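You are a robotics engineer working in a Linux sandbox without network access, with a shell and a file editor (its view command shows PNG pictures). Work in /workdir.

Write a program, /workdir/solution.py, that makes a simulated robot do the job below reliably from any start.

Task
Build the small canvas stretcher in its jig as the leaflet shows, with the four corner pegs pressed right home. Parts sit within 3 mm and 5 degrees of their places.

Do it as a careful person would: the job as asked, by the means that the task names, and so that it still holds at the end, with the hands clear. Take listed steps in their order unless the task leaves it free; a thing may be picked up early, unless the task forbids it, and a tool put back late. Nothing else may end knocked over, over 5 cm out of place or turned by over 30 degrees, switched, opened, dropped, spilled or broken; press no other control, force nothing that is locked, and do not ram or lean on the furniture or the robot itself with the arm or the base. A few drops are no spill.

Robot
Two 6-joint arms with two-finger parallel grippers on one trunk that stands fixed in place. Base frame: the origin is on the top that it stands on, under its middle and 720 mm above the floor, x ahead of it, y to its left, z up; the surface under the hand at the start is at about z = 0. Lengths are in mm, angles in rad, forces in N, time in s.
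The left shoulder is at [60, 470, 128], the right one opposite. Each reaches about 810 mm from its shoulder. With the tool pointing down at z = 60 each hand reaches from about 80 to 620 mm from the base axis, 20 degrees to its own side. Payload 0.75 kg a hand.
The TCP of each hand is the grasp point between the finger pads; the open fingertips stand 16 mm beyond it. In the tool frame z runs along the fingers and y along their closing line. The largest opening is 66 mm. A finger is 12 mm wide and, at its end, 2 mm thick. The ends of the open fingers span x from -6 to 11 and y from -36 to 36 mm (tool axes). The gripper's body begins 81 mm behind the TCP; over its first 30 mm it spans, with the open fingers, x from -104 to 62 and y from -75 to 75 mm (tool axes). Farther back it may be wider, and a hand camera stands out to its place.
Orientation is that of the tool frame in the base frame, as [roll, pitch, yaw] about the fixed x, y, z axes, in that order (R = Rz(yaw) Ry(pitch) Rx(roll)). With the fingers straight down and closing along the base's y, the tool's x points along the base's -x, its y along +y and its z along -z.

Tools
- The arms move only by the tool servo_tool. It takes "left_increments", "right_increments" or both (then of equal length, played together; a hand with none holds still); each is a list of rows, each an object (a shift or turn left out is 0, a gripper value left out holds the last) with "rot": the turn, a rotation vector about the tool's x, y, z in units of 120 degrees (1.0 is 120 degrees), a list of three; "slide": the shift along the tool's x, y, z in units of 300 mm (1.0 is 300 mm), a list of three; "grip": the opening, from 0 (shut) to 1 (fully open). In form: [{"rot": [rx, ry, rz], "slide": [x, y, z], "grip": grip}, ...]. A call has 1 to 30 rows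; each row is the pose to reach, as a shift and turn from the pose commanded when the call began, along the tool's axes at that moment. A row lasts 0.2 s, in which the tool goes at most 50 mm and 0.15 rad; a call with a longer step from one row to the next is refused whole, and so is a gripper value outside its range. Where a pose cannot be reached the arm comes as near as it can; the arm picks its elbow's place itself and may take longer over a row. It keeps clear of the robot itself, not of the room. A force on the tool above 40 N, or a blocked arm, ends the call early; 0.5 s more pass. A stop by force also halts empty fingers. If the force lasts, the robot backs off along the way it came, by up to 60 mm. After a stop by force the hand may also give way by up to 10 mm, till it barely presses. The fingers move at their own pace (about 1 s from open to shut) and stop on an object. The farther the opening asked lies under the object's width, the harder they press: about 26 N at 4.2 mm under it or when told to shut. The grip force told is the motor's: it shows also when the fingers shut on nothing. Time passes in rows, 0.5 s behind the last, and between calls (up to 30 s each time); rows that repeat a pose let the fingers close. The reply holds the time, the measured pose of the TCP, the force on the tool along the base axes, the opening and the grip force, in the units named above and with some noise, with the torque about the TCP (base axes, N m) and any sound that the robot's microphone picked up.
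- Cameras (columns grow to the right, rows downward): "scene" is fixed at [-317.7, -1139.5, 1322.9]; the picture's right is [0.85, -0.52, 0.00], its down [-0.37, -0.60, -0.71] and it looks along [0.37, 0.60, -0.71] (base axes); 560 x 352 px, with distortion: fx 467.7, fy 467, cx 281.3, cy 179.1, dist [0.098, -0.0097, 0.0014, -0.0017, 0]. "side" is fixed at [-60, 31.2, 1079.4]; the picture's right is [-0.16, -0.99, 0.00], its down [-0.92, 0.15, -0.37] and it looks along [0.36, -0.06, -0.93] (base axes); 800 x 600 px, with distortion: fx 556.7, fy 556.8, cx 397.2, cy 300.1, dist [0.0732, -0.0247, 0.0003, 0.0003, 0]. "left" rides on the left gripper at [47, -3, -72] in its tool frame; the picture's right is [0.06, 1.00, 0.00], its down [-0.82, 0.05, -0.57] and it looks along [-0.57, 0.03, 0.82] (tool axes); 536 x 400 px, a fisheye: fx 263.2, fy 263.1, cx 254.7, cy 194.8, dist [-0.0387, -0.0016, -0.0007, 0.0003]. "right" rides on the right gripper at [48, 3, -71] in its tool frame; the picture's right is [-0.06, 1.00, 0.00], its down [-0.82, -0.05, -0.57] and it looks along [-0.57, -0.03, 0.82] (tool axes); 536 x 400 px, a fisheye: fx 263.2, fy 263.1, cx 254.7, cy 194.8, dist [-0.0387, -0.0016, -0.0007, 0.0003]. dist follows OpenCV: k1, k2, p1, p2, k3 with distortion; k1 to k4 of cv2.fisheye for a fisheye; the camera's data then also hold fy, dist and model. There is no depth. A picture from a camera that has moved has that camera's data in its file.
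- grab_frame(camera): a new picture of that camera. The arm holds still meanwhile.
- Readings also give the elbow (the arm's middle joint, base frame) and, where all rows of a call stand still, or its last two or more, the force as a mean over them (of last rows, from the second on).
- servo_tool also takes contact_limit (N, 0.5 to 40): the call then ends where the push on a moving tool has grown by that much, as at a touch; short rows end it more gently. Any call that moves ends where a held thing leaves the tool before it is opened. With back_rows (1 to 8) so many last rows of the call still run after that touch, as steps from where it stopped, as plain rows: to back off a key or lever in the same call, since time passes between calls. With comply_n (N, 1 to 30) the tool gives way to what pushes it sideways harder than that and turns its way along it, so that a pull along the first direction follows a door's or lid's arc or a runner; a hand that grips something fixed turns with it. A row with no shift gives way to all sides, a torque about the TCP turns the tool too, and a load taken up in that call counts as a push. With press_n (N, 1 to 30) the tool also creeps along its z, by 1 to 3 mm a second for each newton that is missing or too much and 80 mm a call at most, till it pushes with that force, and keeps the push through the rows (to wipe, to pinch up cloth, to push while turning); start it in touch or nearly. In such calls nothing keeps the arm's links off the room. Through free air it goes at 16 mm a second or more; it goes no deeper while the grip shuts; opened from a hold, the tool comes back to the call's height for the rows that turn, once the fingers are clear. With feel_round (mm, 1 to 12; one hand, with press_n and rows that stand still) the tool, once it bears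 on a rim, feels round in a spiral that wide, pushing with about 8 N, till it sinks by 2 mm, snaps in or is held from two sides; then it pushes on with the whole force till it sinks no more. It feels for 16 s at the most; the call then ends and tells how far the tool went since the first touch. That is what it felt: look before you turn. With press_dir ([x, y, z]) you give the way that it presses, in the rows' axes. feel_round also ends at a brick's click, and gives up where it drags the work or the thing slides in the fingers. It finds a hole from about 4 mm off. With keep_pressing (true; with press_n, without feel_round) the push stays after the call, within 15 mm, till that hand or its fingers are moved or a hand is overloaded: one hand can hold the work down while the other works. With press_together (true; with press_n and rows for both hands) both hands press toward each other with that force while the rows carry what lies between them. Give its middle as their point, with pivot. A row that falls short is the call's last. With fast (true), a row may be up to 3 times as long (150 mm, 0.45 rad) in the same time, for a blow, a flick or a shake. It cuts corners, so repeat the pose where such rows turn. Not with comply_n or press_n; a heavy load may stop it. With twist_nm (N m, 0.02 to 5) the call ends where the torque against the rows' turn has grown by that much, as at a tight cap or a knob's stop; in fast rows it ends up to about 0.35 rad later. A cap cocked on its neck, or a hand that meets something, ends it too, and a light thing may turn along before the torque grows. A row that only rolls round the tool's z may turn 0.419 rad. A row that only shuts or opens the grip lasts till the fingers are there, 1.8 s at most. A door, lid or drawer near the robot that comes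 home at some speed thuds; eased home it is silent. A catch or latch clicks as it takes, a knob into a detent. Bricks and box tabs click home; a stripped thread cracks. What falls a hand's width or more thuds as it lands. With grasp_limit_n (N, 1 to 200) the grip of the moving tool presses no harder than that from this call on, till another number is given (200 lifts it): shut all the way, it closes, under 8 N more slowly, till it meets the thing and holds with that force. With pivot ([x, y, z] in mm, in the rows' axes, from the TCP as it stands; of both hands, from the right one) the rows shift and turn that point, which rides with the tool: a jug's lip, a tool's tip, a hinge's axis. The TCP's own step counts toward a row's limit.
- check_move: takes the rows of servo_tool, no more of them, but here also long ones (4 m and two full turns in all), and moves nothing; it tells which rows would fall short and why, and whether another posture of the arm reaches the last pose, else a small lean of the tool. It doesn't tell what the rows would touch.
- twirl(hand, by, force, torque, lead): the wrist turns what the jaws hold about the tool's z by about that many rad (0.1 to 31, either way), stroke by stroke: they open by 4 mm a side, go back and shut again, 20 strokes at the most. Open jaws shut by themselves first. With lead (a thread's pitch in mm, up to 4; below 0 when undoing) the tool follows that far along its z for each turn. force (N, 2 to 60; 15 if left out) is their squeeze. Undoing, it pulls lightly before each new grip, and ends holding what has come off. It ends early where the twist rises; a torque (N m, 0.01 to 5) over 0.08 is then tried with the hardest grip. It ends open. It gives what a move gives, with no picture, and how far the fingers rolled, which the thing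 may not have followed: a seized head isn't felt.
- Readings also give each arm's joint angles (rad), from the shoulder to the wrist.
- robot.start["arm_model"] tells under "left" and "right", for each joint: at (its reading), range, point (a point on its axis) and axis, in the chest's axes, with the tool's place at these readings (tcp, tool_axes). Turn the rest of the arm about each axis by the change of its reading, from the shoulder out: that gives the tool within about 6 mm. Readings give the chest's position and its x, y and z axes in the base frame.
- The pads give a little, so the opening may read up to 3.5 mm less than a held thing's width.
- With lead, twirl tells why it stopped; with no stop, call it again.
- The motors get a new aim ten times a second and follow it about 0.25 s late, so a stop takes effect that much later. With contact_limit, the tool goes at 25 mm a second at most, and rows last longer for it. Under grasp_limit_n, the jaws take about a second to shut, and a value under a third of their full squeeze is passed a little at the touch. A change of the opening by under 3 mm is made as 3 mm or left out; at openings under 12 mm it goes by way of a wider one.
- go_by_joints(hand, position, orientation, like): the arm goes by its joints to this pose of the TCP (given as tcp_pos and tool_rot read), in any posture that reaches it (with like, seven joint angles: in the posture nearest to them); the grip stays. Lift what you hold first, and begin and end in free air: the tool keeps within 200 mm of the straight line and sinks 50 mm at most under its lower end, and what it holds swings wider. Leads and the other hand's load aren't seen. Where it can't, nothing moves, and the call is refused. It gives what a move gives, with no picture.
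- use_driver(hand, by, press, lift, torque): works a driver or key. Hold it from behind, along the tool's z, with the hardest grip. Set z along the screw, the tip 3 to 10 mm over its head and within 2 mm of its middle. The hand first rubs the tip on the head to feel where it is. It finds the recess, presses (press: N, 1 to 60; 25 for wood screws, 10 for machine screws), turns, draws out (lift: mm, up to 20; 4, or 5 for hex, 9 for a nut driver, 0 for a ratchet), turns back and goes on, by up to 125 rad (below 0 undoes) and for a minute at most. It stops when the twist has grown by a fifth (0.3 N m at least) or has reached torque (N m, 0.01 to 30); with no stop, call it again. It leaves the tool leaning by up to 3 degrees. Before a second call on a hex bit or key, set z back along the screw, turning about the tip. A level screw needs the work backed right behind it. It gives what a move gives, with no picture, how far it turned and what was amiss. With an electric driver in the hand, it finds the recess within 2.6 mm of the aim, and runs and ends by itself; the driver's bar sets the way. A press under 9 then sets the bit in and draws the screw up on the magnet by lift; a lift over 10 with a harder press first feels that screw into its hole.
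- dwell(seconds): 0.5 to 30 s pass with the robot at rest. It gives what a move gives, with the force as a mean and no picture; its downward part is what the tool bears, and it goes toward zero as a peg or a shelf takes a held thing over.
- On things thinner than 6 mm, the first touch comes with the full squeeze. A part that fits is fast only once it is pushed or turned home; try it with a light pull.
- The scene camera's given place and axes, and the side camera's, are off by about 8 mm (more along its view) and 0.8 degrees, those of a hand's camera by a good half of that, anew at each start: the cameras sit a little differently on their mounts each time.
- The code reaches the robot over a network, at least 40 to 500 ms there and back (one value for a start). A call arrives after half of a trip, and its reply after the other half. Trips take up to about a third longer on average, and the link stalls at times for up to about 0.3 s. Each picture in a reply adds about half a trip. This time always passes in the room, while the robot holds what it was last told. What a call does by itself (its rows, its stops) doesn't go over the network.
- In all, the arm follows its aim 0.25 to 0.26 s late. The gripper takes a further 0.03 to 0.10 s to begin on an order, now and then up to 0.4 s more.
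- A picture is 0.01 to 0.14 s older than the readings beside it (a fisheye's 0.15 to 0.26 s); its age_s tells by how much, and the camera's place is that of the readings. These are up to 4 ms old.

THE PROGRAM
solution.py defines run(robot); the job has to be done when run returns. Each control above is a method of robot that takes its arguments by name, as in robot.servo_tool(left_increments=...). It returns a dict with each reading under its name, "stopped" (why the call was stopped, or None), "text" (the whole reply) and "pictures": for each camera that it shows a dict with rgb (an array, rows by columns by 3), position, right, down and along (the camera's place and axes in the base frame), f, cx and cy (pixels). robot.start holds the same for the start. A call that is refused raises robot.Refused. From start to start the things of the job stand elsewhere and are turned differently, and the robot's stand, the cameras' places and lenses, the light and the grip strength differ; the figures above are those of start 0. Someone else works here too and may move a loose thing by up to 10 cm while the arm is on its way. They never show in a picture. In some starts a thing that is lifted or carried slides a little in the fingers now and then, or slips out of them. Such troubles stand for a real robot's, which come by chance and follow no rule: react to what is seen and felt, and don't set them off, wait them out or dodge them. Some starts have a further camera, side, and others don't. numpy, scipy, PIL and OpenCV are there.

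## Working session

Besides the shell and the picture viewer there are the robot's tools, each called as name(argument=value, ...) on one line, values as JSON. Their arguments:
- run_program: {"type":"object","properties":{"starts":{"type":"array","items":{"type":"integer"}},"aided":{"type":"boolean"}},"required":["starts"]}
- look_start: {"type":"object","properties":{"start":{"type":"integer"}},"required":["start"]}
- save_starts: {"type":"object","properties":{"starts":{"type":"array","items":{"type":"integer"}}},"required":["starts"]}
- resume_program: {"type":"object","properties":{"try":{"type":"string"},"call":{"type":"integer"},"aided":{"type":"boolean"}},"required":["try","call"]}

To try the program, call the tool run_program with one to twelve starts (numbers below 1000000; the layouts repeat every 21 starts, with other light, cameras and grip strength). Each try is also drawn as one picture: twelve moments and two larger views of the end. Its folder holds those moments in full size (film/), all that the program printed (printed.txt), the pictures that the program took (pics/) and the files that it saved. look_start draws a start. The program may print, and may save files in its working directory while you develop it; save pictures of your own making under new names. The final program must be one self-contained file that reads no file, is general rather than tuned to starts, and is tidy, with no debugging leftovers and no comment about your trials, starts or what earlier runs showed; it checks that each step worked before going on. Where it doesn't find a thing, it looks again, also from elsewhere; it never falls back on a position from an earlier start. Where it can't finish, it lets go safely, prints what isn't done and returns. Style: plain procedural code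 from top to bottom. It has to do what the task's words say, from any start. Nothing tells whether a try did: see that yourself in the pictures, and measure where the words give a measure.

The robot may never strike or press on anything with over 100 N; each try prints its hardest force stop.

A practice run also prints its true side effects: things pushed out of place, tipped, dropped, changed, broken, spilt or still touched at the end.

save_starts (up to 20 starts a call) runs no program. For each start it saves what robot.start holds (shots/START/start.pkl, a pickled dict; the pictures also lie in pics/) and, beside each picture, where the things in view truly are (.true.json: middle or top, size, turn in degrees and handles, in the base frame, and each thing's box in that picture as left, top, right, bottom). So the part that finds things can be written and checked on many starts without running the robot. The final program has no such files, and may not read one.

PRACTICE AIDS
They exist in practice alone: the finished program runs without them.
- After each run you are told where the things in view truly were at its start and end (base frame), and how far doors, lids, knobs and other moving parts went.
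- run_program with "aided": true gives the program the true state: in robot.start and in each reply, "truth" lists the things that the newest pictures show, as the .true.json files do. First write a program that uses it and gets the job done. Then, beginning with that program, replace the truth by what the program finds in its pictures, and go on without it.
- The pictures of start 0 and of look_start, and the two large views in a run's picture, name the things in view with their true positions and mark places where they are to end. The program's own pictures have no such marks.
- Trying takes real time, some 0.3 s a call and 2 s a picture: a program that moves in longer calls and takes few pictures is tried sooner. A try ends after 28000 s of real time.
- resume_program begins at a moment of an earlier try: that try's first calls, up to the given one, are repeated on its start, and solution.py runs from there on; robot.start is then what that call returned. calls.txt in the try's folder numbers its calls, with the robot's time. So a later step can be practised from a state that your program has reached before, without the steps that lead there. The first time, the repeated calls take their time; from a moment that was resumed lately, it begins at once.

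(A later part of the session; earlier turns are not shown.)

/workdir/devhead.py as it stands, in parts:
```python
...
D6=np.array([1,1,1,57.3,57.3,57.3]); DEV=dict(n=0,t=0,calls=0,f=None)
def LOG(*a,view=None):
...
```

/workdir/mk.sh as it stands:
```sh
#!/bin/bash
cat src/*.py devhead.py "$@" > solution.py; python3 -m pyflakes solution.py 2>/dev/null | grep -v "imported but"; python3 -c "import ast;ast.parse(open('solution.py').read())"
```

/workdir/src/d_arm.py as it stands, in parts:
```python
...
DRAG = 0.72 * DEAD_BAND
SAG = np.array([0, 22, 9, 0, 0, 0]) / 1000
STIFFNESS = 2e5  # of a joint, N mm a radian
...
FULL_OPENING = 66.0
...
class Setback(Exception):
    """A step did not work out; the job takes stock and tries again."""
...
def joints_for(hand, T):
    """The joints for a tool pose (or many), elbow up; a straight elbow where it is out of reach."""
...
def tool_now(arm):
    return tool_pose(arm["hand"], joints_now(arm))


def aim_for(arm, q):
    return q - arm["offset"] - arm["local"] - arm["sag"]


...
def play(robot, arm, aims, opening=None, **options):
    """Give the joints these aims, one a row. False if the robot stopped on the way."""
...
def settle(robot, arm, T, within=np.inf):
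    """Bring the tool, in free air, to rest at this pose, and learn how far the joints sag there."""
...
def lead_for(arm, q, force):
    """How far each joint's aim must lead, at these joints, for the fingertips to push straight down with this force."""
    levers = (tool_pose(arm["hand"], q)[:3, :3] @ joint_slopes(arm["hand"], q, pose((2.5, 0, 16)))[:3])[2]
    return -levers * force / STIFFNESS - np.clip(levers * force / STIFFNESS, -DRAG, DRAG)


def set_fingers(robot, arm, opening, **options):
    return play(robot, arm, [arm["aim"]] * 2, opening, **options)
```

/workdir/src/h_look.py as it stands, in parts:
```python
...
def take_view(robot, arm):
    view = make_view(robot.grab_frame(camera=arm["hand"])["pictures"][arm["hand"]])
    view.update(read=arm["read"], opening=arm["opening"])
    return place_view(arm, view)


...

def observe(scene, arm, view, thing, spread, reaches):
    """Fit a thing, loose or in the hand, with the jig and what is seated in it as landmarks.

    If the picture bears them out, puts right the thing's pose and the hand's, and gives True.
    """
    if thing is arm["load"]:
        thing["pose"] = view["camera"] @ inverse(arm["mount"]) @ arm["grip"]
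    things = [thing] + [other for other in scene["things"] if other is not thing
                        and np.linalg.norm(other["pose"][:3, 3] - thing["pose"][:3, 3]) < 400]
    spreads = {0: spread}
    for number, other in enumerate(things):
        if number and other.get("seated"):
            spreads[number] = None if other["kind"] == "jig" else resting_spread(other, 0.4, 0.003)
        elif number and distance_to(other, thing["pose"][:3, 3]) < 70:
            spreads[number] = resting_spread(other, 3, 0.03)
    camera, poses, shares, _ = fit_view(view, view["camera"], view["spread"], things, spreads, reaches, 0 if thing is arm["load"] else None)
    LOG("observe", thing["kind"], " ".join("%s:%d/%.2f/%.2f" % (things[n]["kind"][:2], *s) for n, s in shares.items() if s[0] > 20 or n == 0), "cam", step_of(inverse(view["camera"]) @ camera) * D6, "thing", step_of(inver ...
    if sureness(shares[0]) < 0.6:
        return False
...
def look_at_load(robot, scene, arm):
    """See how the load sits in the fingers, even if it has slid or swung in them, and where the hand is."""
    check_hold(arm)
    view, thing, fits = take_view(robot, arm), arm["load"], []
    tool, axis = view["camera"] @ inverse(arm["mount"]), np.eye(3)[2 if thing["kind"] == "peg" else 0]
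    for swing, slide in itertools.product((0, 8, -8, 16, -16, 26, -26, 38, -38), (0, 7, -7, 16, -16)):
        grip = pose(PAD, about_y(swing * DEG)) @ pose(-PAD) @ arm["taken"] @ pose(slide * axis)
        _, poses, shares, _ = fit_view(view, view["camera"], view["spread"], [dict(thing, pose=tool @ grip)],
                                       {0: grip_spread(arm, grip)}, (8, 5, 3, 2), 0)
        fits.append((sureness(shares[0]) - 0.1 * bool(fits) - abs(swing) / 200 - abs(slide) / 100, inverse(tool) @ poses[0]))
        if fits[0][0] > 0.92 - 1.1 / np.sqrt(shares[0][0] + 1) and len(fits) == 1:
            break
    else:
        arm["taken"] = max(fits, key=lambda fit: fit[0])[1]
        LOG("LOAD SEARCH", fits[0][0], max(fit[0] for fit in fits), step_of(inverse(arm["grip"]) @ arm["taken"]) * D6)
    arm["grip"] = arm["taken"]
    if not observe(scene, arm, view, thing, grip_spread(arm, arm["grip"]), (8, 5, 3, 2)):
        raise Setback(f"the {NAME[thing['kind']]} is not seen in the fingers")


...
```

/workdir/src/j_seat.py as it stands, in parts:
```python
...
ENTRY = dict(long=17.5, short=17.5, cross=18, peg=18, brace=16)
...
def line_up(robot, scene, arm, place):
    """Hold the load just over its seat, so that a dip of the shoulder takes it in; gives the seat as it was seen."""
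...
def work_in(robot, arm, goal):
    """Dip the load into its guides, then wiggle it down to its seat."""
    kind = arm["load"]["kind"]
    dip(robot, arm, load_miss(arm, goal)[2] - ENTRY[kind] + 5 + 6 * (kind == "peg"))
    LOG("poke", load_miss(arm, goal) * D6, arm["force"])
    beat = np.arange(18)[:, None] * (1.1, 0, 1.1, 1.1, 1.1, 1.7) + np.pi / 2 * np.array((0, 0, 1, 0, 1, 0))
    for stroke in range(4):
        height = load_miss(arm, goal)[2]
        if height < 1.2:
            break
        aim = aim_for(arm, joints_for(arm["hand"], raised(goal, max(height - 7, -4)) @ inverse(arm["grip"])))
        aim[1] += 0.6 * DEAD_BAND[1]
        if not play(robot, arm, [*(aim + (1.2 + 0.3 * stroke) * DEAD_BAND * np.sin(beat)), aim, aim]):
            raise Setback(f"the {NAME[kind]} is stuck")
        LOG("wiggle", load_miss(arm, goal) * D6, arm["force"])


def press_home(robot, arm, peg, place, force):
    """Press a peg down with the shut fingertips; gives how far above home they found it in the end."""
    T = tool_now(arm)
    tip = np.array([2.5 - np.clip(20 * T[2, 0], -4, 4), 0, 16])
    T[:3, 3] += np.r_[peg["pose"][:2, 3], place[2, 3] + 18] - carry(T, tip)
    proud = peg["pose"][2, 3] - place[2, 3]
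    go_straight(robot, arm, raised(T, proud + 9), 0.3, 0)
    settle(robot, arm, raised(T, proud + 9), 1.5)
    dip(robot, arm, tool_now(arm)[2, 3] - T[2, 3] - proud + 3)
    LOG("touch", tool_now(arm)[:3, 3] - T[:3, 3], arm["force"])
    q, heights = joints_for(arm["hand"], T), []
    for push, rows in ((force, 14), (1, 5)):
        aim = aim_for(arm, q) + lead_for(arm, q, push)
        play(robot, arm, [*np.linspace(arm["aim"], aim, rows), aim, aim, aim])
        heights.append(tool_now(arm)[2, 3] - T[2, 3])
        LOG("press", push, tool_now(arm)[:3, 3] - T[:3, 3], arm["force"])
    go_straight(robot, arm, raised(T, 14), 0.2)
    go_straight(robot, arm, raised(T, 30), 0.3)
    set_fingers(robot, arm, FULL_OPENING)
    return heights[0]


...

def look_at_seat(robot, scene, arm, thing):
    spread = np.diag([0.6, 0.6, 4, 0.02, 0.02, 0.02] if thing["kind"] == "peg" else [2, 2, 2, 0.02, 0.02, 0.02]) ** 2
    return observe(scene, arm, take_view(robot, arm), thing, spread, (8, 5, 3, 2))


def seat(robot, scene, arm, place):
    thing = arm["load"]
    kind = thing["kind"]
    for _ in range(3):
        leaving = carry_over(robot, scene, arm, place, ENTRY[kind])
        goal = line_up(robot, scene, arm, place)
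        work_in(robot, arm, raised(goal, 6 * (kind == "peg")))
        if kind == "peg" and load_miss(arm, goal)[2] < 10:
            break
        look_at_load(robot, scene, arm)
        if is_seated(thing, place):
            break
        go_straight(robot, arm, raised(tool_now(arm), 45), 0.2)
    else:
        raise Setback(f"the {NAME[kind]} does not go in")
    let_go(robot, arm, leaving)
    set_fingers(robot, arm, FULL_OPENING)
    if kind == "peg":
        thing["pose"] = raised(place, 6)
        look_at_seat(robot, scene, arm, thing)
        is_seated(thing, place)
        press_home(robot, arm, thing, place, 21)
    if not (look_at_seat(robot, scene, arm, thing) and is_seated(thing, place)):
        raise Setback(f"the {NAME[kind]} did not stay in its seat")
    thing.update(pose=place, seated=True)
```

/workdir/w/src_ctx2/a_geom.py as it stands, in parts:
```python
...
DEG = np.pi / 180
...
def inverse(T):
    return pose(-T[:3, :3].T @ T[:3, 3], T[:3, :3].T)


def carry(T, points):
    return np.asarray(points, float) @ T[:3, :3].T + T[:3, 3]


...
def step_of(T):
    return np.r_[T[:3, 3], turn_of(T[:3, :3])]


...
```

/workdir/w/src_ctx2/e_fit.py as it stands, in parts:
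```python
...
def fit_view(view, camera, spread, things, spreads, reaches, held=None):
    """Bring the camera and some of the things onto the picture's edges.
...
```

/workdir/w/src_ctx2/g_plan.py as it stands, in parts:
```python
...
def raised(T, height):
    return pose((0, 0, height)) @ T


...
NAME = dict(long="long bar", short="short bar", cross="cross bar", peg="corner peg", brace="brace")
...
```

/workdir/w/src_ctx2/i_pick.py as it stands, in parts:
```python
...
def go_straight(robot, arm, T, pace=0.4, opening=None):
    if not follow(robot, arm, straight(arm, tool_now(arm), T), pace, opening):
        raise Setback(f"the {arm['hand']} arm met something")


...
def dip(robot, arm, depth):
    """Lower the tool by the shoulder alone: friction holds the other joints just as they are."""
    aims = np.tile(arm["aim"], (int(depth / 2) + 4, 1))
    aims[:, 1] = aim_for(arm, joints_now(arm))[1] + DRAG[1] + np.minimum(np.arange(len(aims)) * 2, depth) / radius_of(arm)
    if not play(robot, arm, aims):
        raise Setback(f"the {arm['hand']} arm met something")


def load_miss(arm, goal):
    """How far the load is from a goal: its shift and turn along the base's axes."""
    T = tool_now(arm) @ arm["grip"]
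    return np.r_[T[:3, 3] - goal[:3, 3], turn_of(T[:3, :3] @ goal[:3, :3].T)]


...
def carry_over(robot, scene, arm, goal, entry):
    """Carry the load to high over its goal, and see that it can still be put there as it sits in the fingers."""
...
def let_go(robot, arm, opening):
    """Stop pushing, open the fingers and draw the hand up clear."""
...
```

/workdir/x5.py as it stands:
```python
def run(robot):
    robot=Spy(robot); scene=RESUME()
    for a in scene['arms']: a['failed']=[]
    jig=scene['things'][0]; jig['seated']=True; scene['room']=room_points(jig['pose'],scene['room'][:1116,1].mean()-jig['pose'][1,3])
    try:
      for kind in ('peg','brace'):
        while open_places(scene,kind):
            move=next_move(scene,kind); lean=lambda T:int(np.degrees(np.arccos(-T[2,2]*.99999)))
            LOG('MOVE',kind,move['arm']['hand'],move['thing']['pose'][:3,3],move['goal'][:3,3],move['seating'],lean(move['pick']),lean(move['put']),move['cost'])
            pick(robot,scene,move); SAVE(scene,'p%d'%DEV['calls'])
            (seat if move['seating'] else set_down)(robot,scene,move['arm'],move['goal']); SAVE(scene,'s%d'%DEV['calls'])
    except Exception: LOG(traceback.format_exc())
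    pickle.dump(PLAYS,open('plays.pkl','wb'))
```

```bash
cd /workdir && python3 - <<'E'
p='src/j_seat.py'; s=open(p).read()
a=s.index('def press_home')
s=s[:a]+'''def look_at_seat(robot, scene, arm, thing):
    spread = np.diag([0.7, 0.7, 1.2, 0.04, 0.04, 0.01] if thing["kind"] == "peg" else [2, 2, 2, 0.02, 0.02, 0.02]) ** 2
    return observe(scene, arm, take_view(robot, arm), thing, spread, (10, 7, 5, 3, 2))


def press_home(robot, arm, peg, place, force):
    """Press a peg down with the shut fingertips, and note how far it went."""
    top, T = carry(peg["pose"], (0, 0, 18)), tool_now(arm)
    T[:3, 3] += np.r_[top[:2], place[2, 3] + 18] - carry(T, (2.5 - np.clip(20 * T[2, 0], -4, 4), 0, 16))
    proud = top[2] - place[2, 3] - 18
    go_straight(robot, arm, raised(T, proud + 9), 0.3, 0)
    settle(robot, arm, raised(T, proud + 9), 1.5)
    dip(robot, arm, tool_now(arm)[2, 3] - T[2, 3] - proud + 3)
    LOG("touch", tool_now(arm)[:3, 3] - T[:3, 3], arm["force"])
    q = joints_for(arm["hand"], T)
    pushing, resting = (aim_for(arm, q) + lead_for(arm, q, push) for push in (force, 1))
    play(robot, arm, [*np.linspace(arm["aim"], pushing, 14), pushing, pushing, pushing])
    peg["pose"] = raised(place, tool_now(arm)[2, 3] - T[2, 3])
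    LOG("press", force, tool_now(arm)[:3, 3] - T[:3, 3], arm["force"])
    play(robot, arm, np.linspace(arm["aim"], resting, 5))
    go_straight(robot, arm, raised(T, proud + 10), 0.2)
    go_straight(robot, arm, raised(T, 32), 0.3)
    set_fingers(robot, arm, FULL_OPENING)


def is_seated(thing, place):
    off = step_of(inverse(place) @ thing["pose"])
    LOG("seated?", off * D6)
    if thing["kind"] == "peg":
        return np.linalg.norm(off[:2]) < 2.5 and abs(off[2]) < 2
    return np.linalg.norm(off[:3]) < 3.5 and np.linalg.norm(off[3:5]) < 1.8 * DEG


def seat(robot, scene, arm, place):
    thing = arm["load"]
    kind = thing["kind"]
    for _ in range(3):
        leaving = carry_over(robot, scene, arm, place, ENTRY[kind])
        goal = line_up(robot, scene, arm, place)
        work_in(robot, arm, raised(goal, 6 * (kind == "peg")))
        if kind == "peg" and load_miss(arm, goal)[2] < 10:
            thing["pose"] = raised(place, max(load_miss(arm, goal)[2], 5))
            break
        look_at_load(robot, scene, arm)
        if is_seated(thing, place):
            break
        go_straight(robot, arm, raised(tool_now(arm), 45), 0.2)
    else:
        raise Setback(f"the {NAME[kind]} does not go in")
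    let_go(robot, arm, leaving)
    set_fingers(robot, arm, FULL_OPENING)
    seen = look_at_seat(robot, scene, arm, thing)
    for force in (18, 24) if kind == "peg" else ():
        press_home(robot, arm, thing, place, force)
        seen = look_at_seat(robot, scene, arm, thing)
        if seen and is_seated(thing, place):
            break
    if not (seen and is_seated(thing, place)):
        raise Setback(f"the {NAME[kind]} did not stay in its seat")
    thing.update(pose=place, seated=True)
'''
open(p,'w').write(s)
E
cat > lg.sh <<'E'
#!/bin/bash
# lg.sh run from to : compact log (V=1 keeps observe details)
sed 's/  */ /g; s/\[ /[/g; s/ \]/]/g; s/\b0\.\([0-9]\)/.\1/g; s/1\.00/1/g' runs/$1*/log.txt | grep -v ' SAG ' | awk -v a=${2:-0} -v b=${3:-99999} '($1+0>=a && $1+0<=b) || $1!~/^[0-9]/' | if [ -z "$V" ]; then sed -E 's/(observe [a-z]+ [^ ]+) .* (thing .*)/\1 \2/; s/ goal \[.*//; /SAVED/d; /^ *[~^]+$/d'; else cat; fi | cut -c1-${W:-200}
E
./mk.sh w/ck.py x5.py
```

```text
(no output)
```

resume_program(try="009_start4", call=258)

```text
start 4: the program ran to its end; ended at 809 s after 151 calls; force stops 0; side effects: st peg3 is still touched; picture: runs/019_start4/film.png
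truly, at the start (base frame, mm): long stretcher bar middle [371.0, 215.0, 17.0], turned 1.0 degrees; short stretcher bar middle [383.0, 348.0, 17.0], turned 5.0 degrees; long stretcher bar middle [352.0, 281.0, 17.0], turned -2.0 degrees; short stretcher bar middle [328.0, -212.0, 17.0], turned 0.0 degrees; cross bar middle [367.0, 443.0, 9.0], turned 169.0 degrees; small mitred brace middle [123.0, -247.0, 6.0], turned -132.0 degrees; small mitred brace middle [211.0, -351.0, 6.0], turned 91.0 degrees; small mitred brace middle [287.0, -337.0, 6.0], turned -68.0 degrees; small mitred brace middle [368.0, -334.0, 6.0], turned 90.0 degrees; corner peg middle [397.0, -180.0, 5.0], turned -116.0 degrees; corner peg middle [427.0, -314.0, 24.0], turned -6.0 degrees; corner peg middle [423.0, -354.0, 24.0], turned -6.0 degrees; corner peg middle [354.0, -456.0, 5.0], turned -139.0 degrees; green paint pot middle [323.0, 541.0, 28.0], turned -90.0 degrees; oil bottle middle [403.0, 613.0, 37.0], turned -90.0 degrees; peg block middle [425.0, -334.0, 9.0], turned -96.0 degrees
truly, at the end (base frame, mm): long stretcher bar middle [433.0, 0.0, 29.0], turned -90.0 degrees; short stretcher bar middle [328.0, 135.0, 30.0], turned 0.0 degrees; long stretcher bar middle [223.0, 0.0, 29.0], turned -90.0 degrees; short stretcher bar middle [328.0, -135.0, 29.0], turned 0.0 degrees; cross bar middle [328.0, 0.0, 21.0], turned -180.0 degrees; small mitred brace middle [123.0, -247.0, 6.0], turned -132.0 degrees; small mitred brace middle [211.0, -351.0, 6.0], turned 91.0 degrees; small mitred brace middle [287.0, -337.0, 6.0], turned -68.0 degrees; small mitred brace middle [368.0, -334.0, 6.0], turned 90.0 degrees; corner peg middle [397.0, -180.0, 5.0], turned -116.0 degrees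; corner peg middle [434.0, -135.0, 30.0], turned 10.0 degrees; corner peg middle [224.0, -135.0, 30.0], turned 27.0 degrees; corner peg middle [435.0, 133.0, 36.0], turned -98.0 degrees; leaflet middle [600.0, -32.0, 133.0], turned -90.0 degrees; peg block middle [425.0, -334.0, 9.0], turned -96.0 degrees; green paint pot middle [323.0, 541.0, 28.0], turned -90.0 degrees
```

```bash
cd /workdir && ./lg.sh 019 285
```

```text
285 557 wiggle [.48 .51 2.46 .05 -.15 .01] [-5. -4.3 -.1]
286 561 wiggle [1.79 1.28 -.96 .36 -.56 .05] [-.8 -1.1 5.]
292 569 observe peg pe:25/.92/.93 thing [.12 -.88 1.17 2.44 1.65 0.] #8
296 580 touch [-.17 .32 6.21] [-1.7 -2.1 3.8]
297 584 press 18 [-.69 -.15 .26] [-1.2 .4 27.5]
302 592 observe peg pe:29/.93/1 thing [.32 -.47 .69 1.87 1.47 0.] #9
302 592 seated? [.32 -.47 .95 1.87 1.47 0.]
302 592 seated? [.32 -.47 .95 1.87 1.47 0.]
302 592 MOVE peg right [433.71 -352.11 24.] [230.52 -134.81 30.] True 0 0 .34
306 598 observe peg pe:25/.88/1 thing [-.1 .4 -0. 0. 0. 0.] #10
309 606 at grasp [.13 .78 -.26] [1.7 -.1 -.1]
310 607 closed [.23 .78 -.16] [.4 .2 .4] 8.60
312 612 lifted [-3.3 -.8 -.6] 8.60
313 612 observe peg pe:27/1/1 thing [-.38 -.36 -.87 .32 .43 .17] #11
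316 616 observe peg pe:24/.92/.90 thing [.15 -.75 .65 .18 .16 .12] #12
316 616 line up 0 [-3.49 -4.93 0. -7.94 3.99 -.06] height 63.08
319 622 observe peg pe:27/1/1 thing [.48 -.68 -.08 .3 .08 .22] #13
319 622 line up 1 [-.36 -.16 0. .05 .1 .05] height 20.60
322 627 LOAD SEARCH .62 .65 [-.11 .54 -6.69 6.89 3.12 .01]
322 627 observe peg pe:26/.92/.88 thing [.48 -.35 .15 -.15 -.14 .24] #14
322 627 line up 2 [-.33 -1.41 0. -5.16 3.78 .09] height -.43
325 634 LOAD SEARCH .50 .72 [-.2 .42 6.92 -7. -3.34 -.01]
325 634 observe peg pe:23/1/1 thing [.59 -.28 -.27 .17 -.11 .11] #15
325 634 line up 3 [-2.64 -2.24 0. 5.1 -3.57 -.02] height 13.48
328 640 observe peg pe:21/1/1 thing [.53 -.4 .07 .08 -.08 .17] #16
328 640 line up 4 [2.02 1.36 0. .1 -.25 .14] height 8.19
330 644 observe peg pe:19/1/1 thing [.57 -.36 -.15 .1 -.1 .11] #17
330 644 line up 5 [.87 1.08 0. .09 .07 -.11] height 8.21
331 646 poke [.61 .1 7.5 -.52 .34 -.21] [.9 -.1 1.5]
332 651 wiggle [.97 .55 .12 .21 -.11 -.08] [.1 -1.1 2.6]
338 659 observe peg pe:28/1/1 thing [-.16 -.92 1.1 2.95 .37 -0.] #18
341 667 touch [-.82 -1.2 7.01] [-2.3 -2.4 4.8]
342 671 press 18 [-.12 -.13 -.23] [.3 .7 29.8]
347 678 observe peg pe:28/.96/1 thing [.06 -.55 .69 1.83 1.18 -0.] #19
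347 678 seated? [.06 -.55 .46 1.83 1.18 -0.]
347 678 seated? [.06 -.55 .46 1.83 1.18 -0.]
347 678 MOVE peg right [365.38 -453.35 5.] [180. 241.37 18.] False 40 50 2.42
351 691 observe peg pe:58/.97/.89 thing [-.02 1.96 -.73 2.62 -0. -0.] #20
354 698 at grasp [.62 .07 .7] [-.8 -.1 -.2]
355 700 closed [.71 .08 .7] [-1.4 0. .5] 8.60
357 705 lifted [1.6 -.6 -.7] 8.60
358 705 observe peg pe:32/1/1 thing [-.09 .39 -.45 -0. -.08 .12] #21
362 714 observe peg pe:34/.85/.81 thing [.06 -.34 -1.34 .19 .03 .02] #22
365 720 observe peg pe:32/.81/.75 thing [.26 -.6 -1.49 .21 .12 .1] #23
368 724 observe peg pe:32/.78/.71 thing [-.36 -1.47 -1.64 .14 .07 -.09] #24
369 727 set down [-.36 -.88 .34 -.54 -.01 .23] [-1.4 -6.8 2.3]
373 735 MOVE peg left [179.64 240.49 18.] [437.44 137.55 30.] True 0 0 .31
379 748 observe peg pe:32/1/1 thing [1.47 .75 -.01 .01 0. 0.] #25
383 759 at grasp [-.21 .13 -.94] [.1 -.9 -1.8]
384 760 closed [-1.1 .52 -.95] [-.8 -2. .5] 8.70
386 765 lifted [.5 2.5 -.3] 8.70
387 765 observe peg pe:18/1/1 thing [-1.65 .02 -.52 .33 -.21 -.05] #26
390 769 observe peg pe:18/.94/.95 thing [.45 -.15 .01 .66 .18 .18] #27
390 769 line up 0 [-3.2 5.41 0. 4.98 5.53 -.43] height 55.07
393 774 observe peg pe:16/1/1 thing [.38 -.35 -.04 .36 .27 .13] #28
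393 774 line up 1 [-1.85 2.54 0. .34 -.01 .13] height 14.78
396 780 observe peg pe:10/1/1 thing [0. -.56 -.05 .4 .26 .25] #29
396 780 line up 2 [.78 -1.29 0. -.28 -.16 .02] height 3.20
398 783 observe peg pe:12/.92/.92 thing [.48 -.56 -.1 .37 .27 .18] #30
398 783 line up 3 [.24 .67 0. .2 -.13 -.32] height 3.65
399 785 poke [-.7 .02 10.64 .19 .29 -.2] [-3.9 2.8 1.6]
400 790 wiggle [.22 -.06 3.75 -.05 -.03 -.19] [1.5 -1.8 .7]
401 795 wiggle [1.94 -1.14 -.03 -.29 -.35 -.31] [-.4 -1.2 3.4]
407 803 observe peg pe:28/.43/.35 thing [-.19 .13 -.12 .57 .28 -0.] #31
409 808 Traceback (most recent call last):
 File "solution.py", line 1602, in run
 (seat if move['seating'] else set_down)(robot,scene,move['arm'],move['goal']); SAVE(scene,'s%d'%DEV['calls'])
 File "solution.py", line 1554, in seat
 press_home(robot, arm, thing, place, force)
 File "solution.py", line 1512, in press_home
 settle(robot, arm, raised(T, proud + 9), 1.5)
 File "solution.py", line 461, in settle
 raise Setback(f"the {arm['hand']} arm is held up")
<run_path>.Setback: the left arm is held up
```

```bash
cd /workdir && python3 -c "
import cv2,numpy as np
ims=[]
for n in (14,23,30,31):
    m=cv2.imread('runs/019_start4/v%03d.jpg'%n)[110:430,400:620]; ims.append(cv2.resize(m,None,fx=2,fy=2,interpolation=cv2.INTER_CUBIC))
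cv2.imwrite('w/m.png',np.hstack(ims))"; grep -A3 -E "^40[5-9] " runs/019_start4/log.txt | cut -c1-250 | head; grep -E "^(396|398) " runs/019_start4/log.txt | cut -c1-250
```

```text
407 803 observe peg pe:28/0.43/0.35 ji:159/0.96/0.95 sh:72/0.93/0.87 lo:54/0.98/1.00 cr:99/1.00/1.00 cam [ 0.68 -0.5  -0.43  0.17 -0.17  0.12] thing [-0.19  0.13 -0.12  0.57  0.28 -0.  ] #31
409 808 SAG left [-0.72  0.61  1.29 -0.    1.24 -0.03] [ -0.48 -18.61  -9.01   0.4   13.52  -1.38] 28.40
409 808 Traceback (most recent call last):
  File "solution.py", line 1602, in run
    (seat if move['seating'] else set_down)(robot,scene,move['arm'],move['goal']); SAVE(scene,'s%d'%DEV['calls'])
    ~~~~~~~~~~~~~~~~~~~~~~~~~~~~~~~~~~~~~~~^^^^^^^^^^^^^^^^^^^^^^^^^^^^^^^^^^^^^^
396 780 observe peg pe:10/1.00/1.00 ji:103/0.90/0.97 sh:100/0.95/0.93 cr:39/1.00/1.00 cam [-0.15 -0.62 -0.67  0.27 -0.07  0.26] thing [ 0.   -0.56 -0.05  0.4   0.26  0.25] #29
396 780 line up 2 [ 0.78 -1.29  0.   -0.28 -0.16  0.02] height 3.20 goal [ 0.03 -0.46 -0.13]
398 783 observe peg pe:12/0.92/0.92 ji:106/0.90/0.95 sh:102/0.99/1.00 cr:37/1.00/1.00 cam [ 0.17 -0.69 -0.74  0.29 -0.06  0.19] thing [ 0.48 -0.56 -0.1   0.37  0.27  0.18] #30
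398 783 line up 3 [ 0.24  0.67  0.    0.2  -0.13 -0.32] height 3.65 goal [ 0.07 -0.52 -0.14]
```

View /workdir/w/m.png

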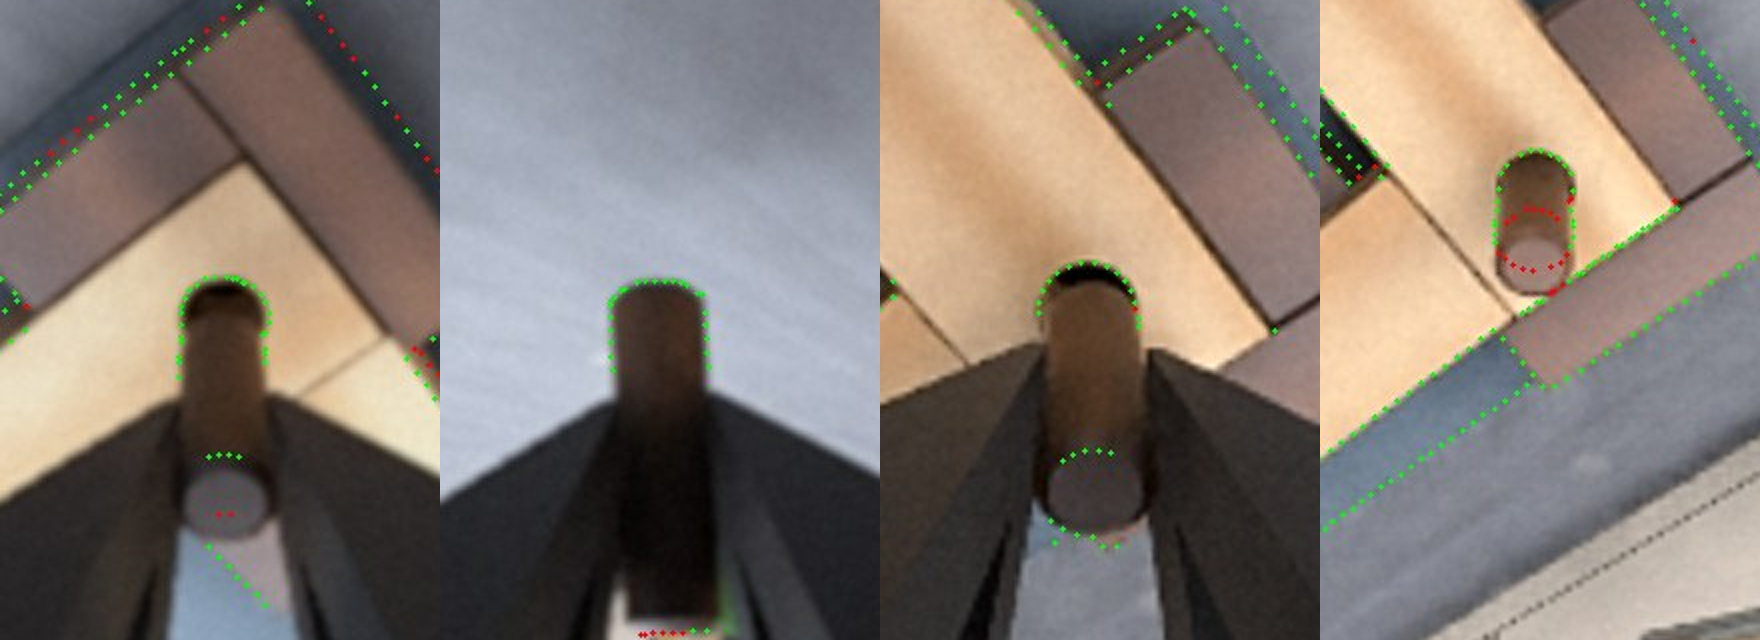

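```bash
cd /workdir && python3 - <<'E'
p='src/h_look.py'; s=open(p).read()
s=s.replace('''def observe(scene''','''def neighbours(scene, thing):
    return [other for other in scene["things"] if other is not thing and np.linalg.norm(other["pose"][:3, 3] - thing["pose"][:3, 3]) < 400]


def observe(scene''')
s=s.replace('''    things = [thing] + [other for other in scene["things"] if other is not thing
                        and np.linalg.norm(other["pose"][:3, 3] - thing["pose"][:3, 3]) < 400]
    spreads = {0: spread}
''','''    things, spreads = [thing] + neighbours(scene, thing), {0: spread}
''')
s=s.replace('''        _, poses, shares, _ = fit_view(view, view["camera"], view["spread"], [dict(thing, pose=tool @ grip)],
''','''        thing["pose"] = tool @ grip
        _, poses, shares, _ = fit_view(view, view["camera"], view["spread"], [thing] + neighbours(scene, thing),
''')
open(p,'w').write(s)
p='src/d_arm.py'; s=open(p).read()
s=s.replace('''    return -levers * force / STIFFNESS - np.clip(levers * force / STIFFNESS, -DRAG, DRAG)''','''    return -levers * force / STIFFNESS''')
open(p,'w').write(s)
p='src/j_seat.py'; s=open(p).read()
s=s.replace('''        aim = aim_for(arm, joints_for(arm["hand"], raised(goal, max(height - 7, -4)) @ inverse(arm["grip"])))
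''','''        q = joints_for(arm["hand"], raised(goal, max(height - 5, 0)) @ inverse(arm["grip"]))
        aim = aim_for(arm, q) + lead_for(arm, q, 2 + stroke / 2)
''')
s=s.replace('''top, T = carry(peg["pose"], (0, 0, 18)), tool_now(arm)''','''top, T = carry(peg["pose"], (0, 0, 18 * np.sign(peg["pose"][2, 2]))), tool_now(arm)''')
s=s.replace("for push in (force, 1))","for push in (force, 4))").replace("(18, 24) if kind","(26, 32) if kind")
s=s.replace("[0.7, 0.7, 1.2, 0.04, 0.04, 0.01]","[0.8, 0.8, 1.2, 0.06, 0.06, 0.01]")
open(p,'w').write(s)
E
python3 embed.py runs/019_start4/s373.pkl > w/ck.py; ./mk.sh w/ck.py x5.py
```

```text
(no output)
```

resume_program(try="019_start4", call=373)

```text
start 4: the program ran to its end; ended at 1282 s after 275 calls; force stops 0; side effects: none; picture: runs/020_start4/film.png
truly, at the start (base frame, mm): long stretcher bar middle [371.0, 215.0, 17.0], turned 1.0 degrees; short stretcher bar middle [383.0, 348.0, 17.0], turned 5.0 degrees; long stretcher bar middle [352.0, 281.0, 17.0], turned -2.0 degrees; short stretcher bar middle [328.0, -212.0, 17.0], turned 0.0 degrees; cross bar middle [367.0, 443.0, 9.0], turned 169.0 degrees; small mitred brace middle [123.0, -247.0, 6.0], turned -132.0 degrees; small mitred brace middle [211.0, -351.0, 6.0], turned 91.0 degrees; small mitred brace middle [287.0, -337.0, 6.0], turned -68.0 degrees; small mitred brace middle [368.0, -334.0, 6.0], turned 90.0 degrees; corner peg middle [397.0, -180.0, 5.0], turned -116.0 degrees; corner peg middle [427.0, -314.0, 24.0], turned -6.0 degrees; corner peg middle [423.0, -354.0, 24.0], turned -6.0 degrees; corner peg middle [354.0, -456.0, 5.0], turned -139.0 degrees; green paint pot middle [323.0, 541.0, 28.0], turned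 -90.0 degrees; oil bottle middle [403.0, 613.0, 37.0], turned -90.0 degrees; peg block middle [425.0, -334.0, 9.0], turned -96.0 degrees
truly, at the end (base frame, mm): long stretcher bar middle [433.0, 0.0, 29.0], turned -90.0 degrees; short stretcher bar middle [328.0, 135.0, 29.0], turned 0.0 degrees; long stretcher bar middle [223.0, 0.0, 29.0], turned -90.0 degrees; short stretcher bar middle [328.0, -135.0, 29.0], turned 0.0 degrees; cross bar middle [328.0, -1.0, 21.0], turned -180.0 degrees; small mitred brace middle [403.0, -105.0, 36.0], turned -135.0 degrees; small mitred brace middle [253.0, -105.0, 36.0], turned 135.0 degrees; small mitred brace middle [253.0, 105.0, 36.0], turned 45.0 degrees; small mitred brace middle [403.0, 104.0, 36.0], turned -45.0 degrees; corner peg middle [223.0, 135.0, 30.0], turned -90.0 degrees; corner peg middle [433.0, -135.0, 30.0], turned 10.0 degrees; corner peg middle [223.0, -135.0, 30.0], turned 27.0 degrees; corner peg middle [433.0, 135.0, 30.0], turned -97.0 degrees; leaflet middle [600.0, -32.0, 133.0], turned -90.0 degrees; peg block middle [425.0, -334.0, 9.0], turned -96.0 degrees
```

```bash
cd /workdir && ./lg.sh 020 390
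```

```text
390 768 observe peg pe:17/1/1 thing [.4 -.2 0. .53 .25 .17] #3
390 768 line up 0 [-3.54 5.77 0. 4.73 5.57 -.48] height 55.70
393 774 observe peg pe:18/1/1 thing [.58 -.53 -.05 .45 .42 .17] #4
393 774 line up 1 [-1.24 2.65 0. .46 .23 -.11] height 16.42
396 779 observe peg pe:15/1/1 thing [.7 -.76 -.23 .38 .37 .1] #5
396 779 line up 2 [1.89 -.78 0. -.4 -.35 .09] height 5.11
398 782 observe peg pe:13/.85/.83 thing [.45 -.37 -.21 .31 .29 .22] #6
398 782 line up 3 [-.21 -.12 0. -.26 .2 -.09] height 5.01
399 785 poke [.18 -.57 9.61 -.29 .23 -.15] [-1.1 1.8 1.9]
400 790 wiggle [-1.08 1.28 1.6 .19 .37 .08] [-1.2 1.8 2.5]
401 794 wiggle [-.24 .66 -1.39 .12 .28 .08] [-1.2 1.1 3.4]
407 802 observe peg pe:22/1/1 thing [.29 -.5 .51 -1.96 -1.17 0.] #7
410 810 touch [-.1 .8 5.6] [-.8 2.4 5.9]
411 814 press 26 [.71 .11 -.05] [3.5 -2.6 30.7]
416 822 observe peg pe:29/.93/1 thing [.09 -.2 .24 -.15 .05 -0.] #8
416 822 seated? [.09 -.2 .29 -.15 .05 -0.]
416 822 seated? [.09 -.2 .29 -.15 .05 -0.]
416 822 MOVE peg right [405.09 -176.33 5.] [140. 241.37 18.] False 46 45 7.17
422 836 observe peg pe:57/.86/.76 thing [.02 1.97 -.29 1.36 .01 -0.] #9
425 844 at grasp [-.41 .56 2.37] [-4.8 -.8 -.3]
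427 846 closed [-.52 -1.16 .22] [-6.2 -4. 5.4] 8.90
429 851 lifted [-.5 -.7 -.5] 8.60
430 851 LOAD SEARCH .65 .65 [-.47 -.03 .32 -.06 -.13 -0.]
430 851 observe peg pe:16/.69/.72 thing [1.9 .81 .15 -.53 -.11 .43] #10
433 860 observe peg pe:19/1/1 thing [-.02 -.01 -.01 -.07 -.28 -0.] #11
436 865 observe peg pe:19/1/1 thing [0. -.52 -.15 -.1 -.2 -.12] #12
439 870 observe peg pe:19/1/1 thing [-.02 -.01 -0. -.07 -.29 -0.] #13
440 873 set down [.04 -.48 -2.63 -.66 .12 -.03] [-.3 1.4 1.5]
441 875 set down [.43 -1.21 -3.21 -.9 .12 -.11] [-.9 -6.3 3.2]
445 881 MOVE peg left [140.43 240.17 18.] [227.45 135.17 30.] True 0 0 .32
452 898 observe peg pe:37/1/1 thing [.95 -.97 -0. .01 .01 0.] #14
456 908 at grasp [-.31 -1.79 .45] [-1.1 -.4 -.4]
457 910 closed [-.22 -1.59 .45] [.1 -1.9 .6] 8.70
459 914 lifted [-1.6 .1 .2] 8.70
460 914 observe peg pe:28/.96/.95 thing [-.74 -.16 -.05 .24 .06 .19] #15
463 918 observe peg pe:26/.85/.81 thing [-.87 -.41 -.61 .23 -.04 .02] #16
463 918 line up 0 [-2.91 6.85 0. 8.27 4.35 -.14] height 58.81
466 923 observe peg pe:25/.96/.95 thing [-.76 -.08 -.37 .18 .23 .1] #17
466 923 line up 1 [.74 .29 0. .05 -.13 -.28] height 20.00
469 928 observe peg pe:17/.88/.80 thing [-.87 -.22 -.24 .22 .11 .08] #18
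469 928 line up 2 [.15 -.13 0. -.03 -.08 -.07] height 6.24
470 931 poke [-.27 -.22 6.84 .5 .31 -.07] [-1.5 2.2 1.1]
471 935 wiggle [-.57 -0. 1.04 .04 .08 .05] [-.7 1.7 3.5]
477 943 observe peg pe:21/1/1 thing [-.06 -.42 .16 -1.96 .62 0.] #19
480 952 touch [-.81 .35 6.93] [-1. 2.9 5.6]
481 956 press 26 [.12 -.84 -.11] [1.2 -2.1 30.5]
486 963 observe peg pe:28/.96/1 thing [.21 -.19 .34 -.56 -.05 -0.] #20
486 963 seated? [.21 -.19 .45 -.56 -.05 -0.]
486 963 seated? [.21 -.19 .45 -.56 -.05 -0.]
486 963 MOVE brace right [130.62 -248.49 -0.] [410.16 -102.77 30.] True 0 0 1.11
492 975 observe brace br:160/1/1 thing [-1.63 .01 -.08 -0. -.01 -.14] #21
495 983 at grasp [.47 -.74 -.86] [.1 .2 -1.7]
496 984 closed [.64 -.42 -.72] [.3 1.2 -.1] 23.00
498 989 lifted [-.8 -1.6 .5] 23.00
499 989 observe brace br:110/.92/.81 thing [-1.23 -.43 .62 -.25 .09 -.12] #22
502 993 observe brace br:108/.89/.81 thing [-.01 .35 -1.18 -.06 .01 -.4] #23
502 993 line up 0 [-1.35 -4.42 0. -5.19 4.7 -.01] height 55.11
505 999 observe brace br:104/.94/.88 thing [.42 .17 -.72 -.02 .01 -.19] #24
505 999 line up 1 [-.94 -2.02 0. -.06 .39 .12] height 11.26
507 1002 observe brace br:106/.99/1 thing [.24 .06 -.81 -.29 -.03 -.25] #25
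507 1002 line up 2 [1.64 -.62 0. .37 -.12 -.01] height 12.24
509 1006 observe brace br:107/.97/.98 thing [.27 .05 -.76 -.21 -.16 -.23] #26
509 1006 line up 3 [.61 .79 0. .53 .32 .03] height 13.22
512 1011 observe brace br:106/.97/1 thing [.07 .06 -.82 -.26 -.08 -.24] #27
512 1011 line up 4 [2.21 .99 0. .22 -.33 .01] height 9.53
514 1014 observe brace br:105/.97/.98 thing [.36 .02 -.87 -.29 -.42 -.24] #28
514 1014 line up 5 [.03 .46 0. -.19 .42 .15] height 9.68
515 1017 poke [-.06 -.44 12.06 -.56 .7 .16] [-1.2 -1.3 1.5]
516 1022 wiggle [.05 -1.2 3.85 -.25 .27 .18] [-4.4 -2.7 -.9]
517 1026 wiggle [.79 -.1 -.1 -.1 0. -.02] [-1.4 -2.3 1.8]
518 1026 observe brace br:49/1/1 thing [.04 -.38 -.86 -.43 -.81 .03] #29
518 1026 seated? [-.89 .22 -.11 -.07 -.46 .25]
524 1035 observe brace br:63/1/1 thing [-.26 .22 -.62 -.1 .24 -.16] #30
524 1035 seated? [-1.14 .44 -.74 -.17 -.22 .09]
524 1035 MOVE brace right [221.36 -349.55 -0.] [260.17 -104.47 30.] True 0 0 1.23
528 1042 observe brace br:157/1/1 thing [-1.23 1.45 0. 0. -.01 -.46] #31
531 1050 at grasp [.36 -.14 -.39] [.6 .1 -2.3]
532 1051 closed [1.25 .25 .78] [1.6 0. -.3] 23.00
534 1056 lifted [-1.6 -1.3 -.3] 23.00
535 1056 observe brace br:135/.97/.92 thing [1. .1 1.18 .11 -.31 -.2] #32
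538 1059 observe brace br:118/.94/.90 thing [.08 -.47 1.04 -.02 -.47 -.08] #33
538 1059 line up 0 [-1.05 -5.92 0. -7.15 4.13 .16] height 57.28
541 1065 observe brace br:109/.95/.92 thing [.33 -.49 1.02 .14 -.39 -.03] #34
541 1065 line up 1 [-1.16 -1.24 0. -.28 .17 .13] height 16.43
544 1070 observe brace br:104/1/1 thing [.31 -.61 .79 .14 -.34 .02] #35
544 1070 line up 2 [.95 -.2 0. .05 -.06 -.01] height 6.09
546 1074 observe brace br:102/.99/.98 thing [.4 -.48 1.02 .06 -.46 -.05] #36
546 1074 line up 3 [-.2 .84 0. .24 .22 -.09] height 6.37
548 1077 observe brace br:104/1/1 thing [.29 -.32 .8 .19 -.42 .03] #37
548 1077 line up 4 [-.23 -.18 0. -.11 .25 .1] height 6.54
549 1080 poke [-.23 -.31 11.3 -.42 .43 .13] [0. .4 1.8]
550 1084 wiggle [-.85 -.85 2.82 -.46 .23 -.11] [-1.7 -2.5 0.]
551 1089 wiggle [-.36 .82 -.61 -.13 -.01 .09] [-1.3 -2.4 3.5]
552 1089 observe brace br:51/.98/1 thing [.36 -.55 .45 .1 -.91 0.] #38
552 1089 seated? [.85 -.68 -.98 0. -.39 .07]
558 1097 observe brace br:34/1/1 thing [.19 -.05 -.59 .02 .05 -.01] #39
558 1097 seated? [1.04 -.73 -1.57 .02 -.34 .06]
558 1097 MOVE brace right [296.69 -336.08 -.04] [257.79 105.51 30.] True 20 20 2.09
563 1109 observe brace br:145/1/1 thing [.93 -1.12 -.03 0. 0. .14] #40
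566 1116 at grasp [.03 .31 .18] [-3. -.9 -.3]
567 1118 closed [.23 .41 .18] [-1.3 -.1 -.1] 23.00
569 1123 lifted [-3.6 -1.5 -1.1] 23.00
570 1123 observe brace br:141/.99/.98 thing [.47 .05 1.23 -.07 .15 -.1] #41
573 1129 observe brace br:129/.99/.98 thing [.44 .03 1.88 .51 .39 -.33] #42
573 1129 line up 0 [-.62 -3.84 0. -5.59 1.95 -.44] height 52.52
576 1135 observe brace br:122/.92/.83 thing [.95 .42 1.51 .48 .17 -.25] #43
576 1135 line up 1 [.41 .52 0. .06 -.18 -.09] height 9.00
577 1138 poke [.33 -.04 13.36 -.12 -.2 -.14] [-1.4 -4.7 2.5]
578 1143 wiggle [.69 -.85 2.31 -.13 -.02 -.16] [.2 -3. -1.8]
579 1147 wiggle [1.67 -.27 -.65 -0. -.13 -.14] [.1 -.9 3.4]
580 1147 observe brace br:58/.91/.86 thing [1.27 1.13 1.4 .24 -.2 -.27] #44
580 1147 seated? [1.47 -.72 -.74 -.34 -.46 -.16]
586 1156 observe brace br:51/1/1 thing [-.11 -.1 -.61 -.04 -.01 -.13] #45
586 1156 seated? [1.36 -.83 -1.35 -.38 -.48 -.28]
586 1156 MOVE brace right [377.72 -332.75 -.07] [100. 161.37 0.] False 20 20 3.80
590 1170 observe brace br:138/1/1 thing [-.21 .83 -.04 -0. -.01 .52] #46
593 1177 at grasp [1.31 1.04 -.76] [-1.2 1.5 -.3]
594 1179 closed [.93 .69 -.68] [-1.9 -.1 -.3] 23.00
596 1183 lifted [-1.4 -1.2 .4] 23.00
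597 1183 observe brace br:138/1/1 thing [-.71 .01 .85 .19 -.25 -.31] #47
601 1193 observe brace br:141/.97/.93 thing [-1.33 -.09 2.25 -.32 -.24 -.59] #48
604 1198 observe brace br:141/1/1 thing [-.88 -.74 1.64 .02 -.28 -.16] #49
607 1203 observe brace br:141/1/1 thing [-.94 -.37 1.9 -.16 -.27 -.31] #50
608 1206 set down [.48 -1.83 -.23 -.98 .17 .08] [-1.1 -8.1 1.3]
612 1213 MOVE brace left [100.48 159.54 0.] [407.78 107.21 30.] True 0 0 1.06
618 1226 observe brace br:148/1/1 thing [.75 -.17 -.11 -0. .01 .24] #51
621 1234 at grasp [-.65 -.92 .29] [-.4 .5 -.5]
622 1235 closed [-.65 -.82 .39] [-.8 1. .1] 23.00
624 1240 lifted [-.3 .9 -1.2] 23.00
625 1240 observe brace br:133/.95/.84 thing [1.36 .23 -.78 -.28 -.48 .09] #52
628 1244 observe brace br:114/.89/.80 thing [-.39 -.04 -.53 -.33 -.05 -.03] #53
628 1244 line up 0 [-2.56 3.51 0. 5.34 5.23 -.07] height 56.84
631 1250 observe brace br:109/.94/.87 thing [-.76 .51 -.68 -.13 .18 -.07] #54
631 1250 line up 1 [.31 .64 0. .12 .04 -.19] height 16.18
634 1255 observe brace br:102/.98/.95 thing [-.85 .27 -.65 -.19 .02 .02] #55
634 1255 line up 2 [-.53 1.16 0. .19 .08 .36] height 6.63
636 1258 observe brace br:103/.94/.87 thing [-.69 .23 -.6 .13 .29 .03] #56
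636 1258 line up 3 [1.01 -1.18 0. -.02 -.38 -.09] height 6.28
638 1262 observe brace br:103/.96/.91 thing [-.46 .15 -.84 -.02 -.12 .01] #57
638 1262 line up 4 [.55 -.1 0. -.18 -.4 -.17] height 6.15
639 1264 poke [.44 -.07 11.76 .13 -.16 -.11] [-1.8 1.8 0.]
640 1269 wiggle [-.41 -.22 2.97 -.01 .28 -.04] [-1.7 .5 .1]
641 1274 wiggle [.85 -1.1 -.73 -.27 -.18 -.04] [.6 -.9 5.9]
642 1274 observe brace br:49/1/1 thing [-.8 .09 -1.13 .14 .25 -.06] #58
642 1274 seated? [1.18 -.49 -1.06 .08 .05 -.11]
648 1282 observe brace br:56/1/1 thing [-.45 .35 .43 -.01 -.07 -.02] #59
648 1282 seated? [.73 -.13 -.62 .07 -.02 -.13]
```

```bash
cd /workdir
cp -r src w/src_020; python3 -c "
import cv2
m=cv2.imread('runs/020_start4/film.png'); cv2.imwrite('w/m.png',m[600:])"
```

```text
(no output)
```

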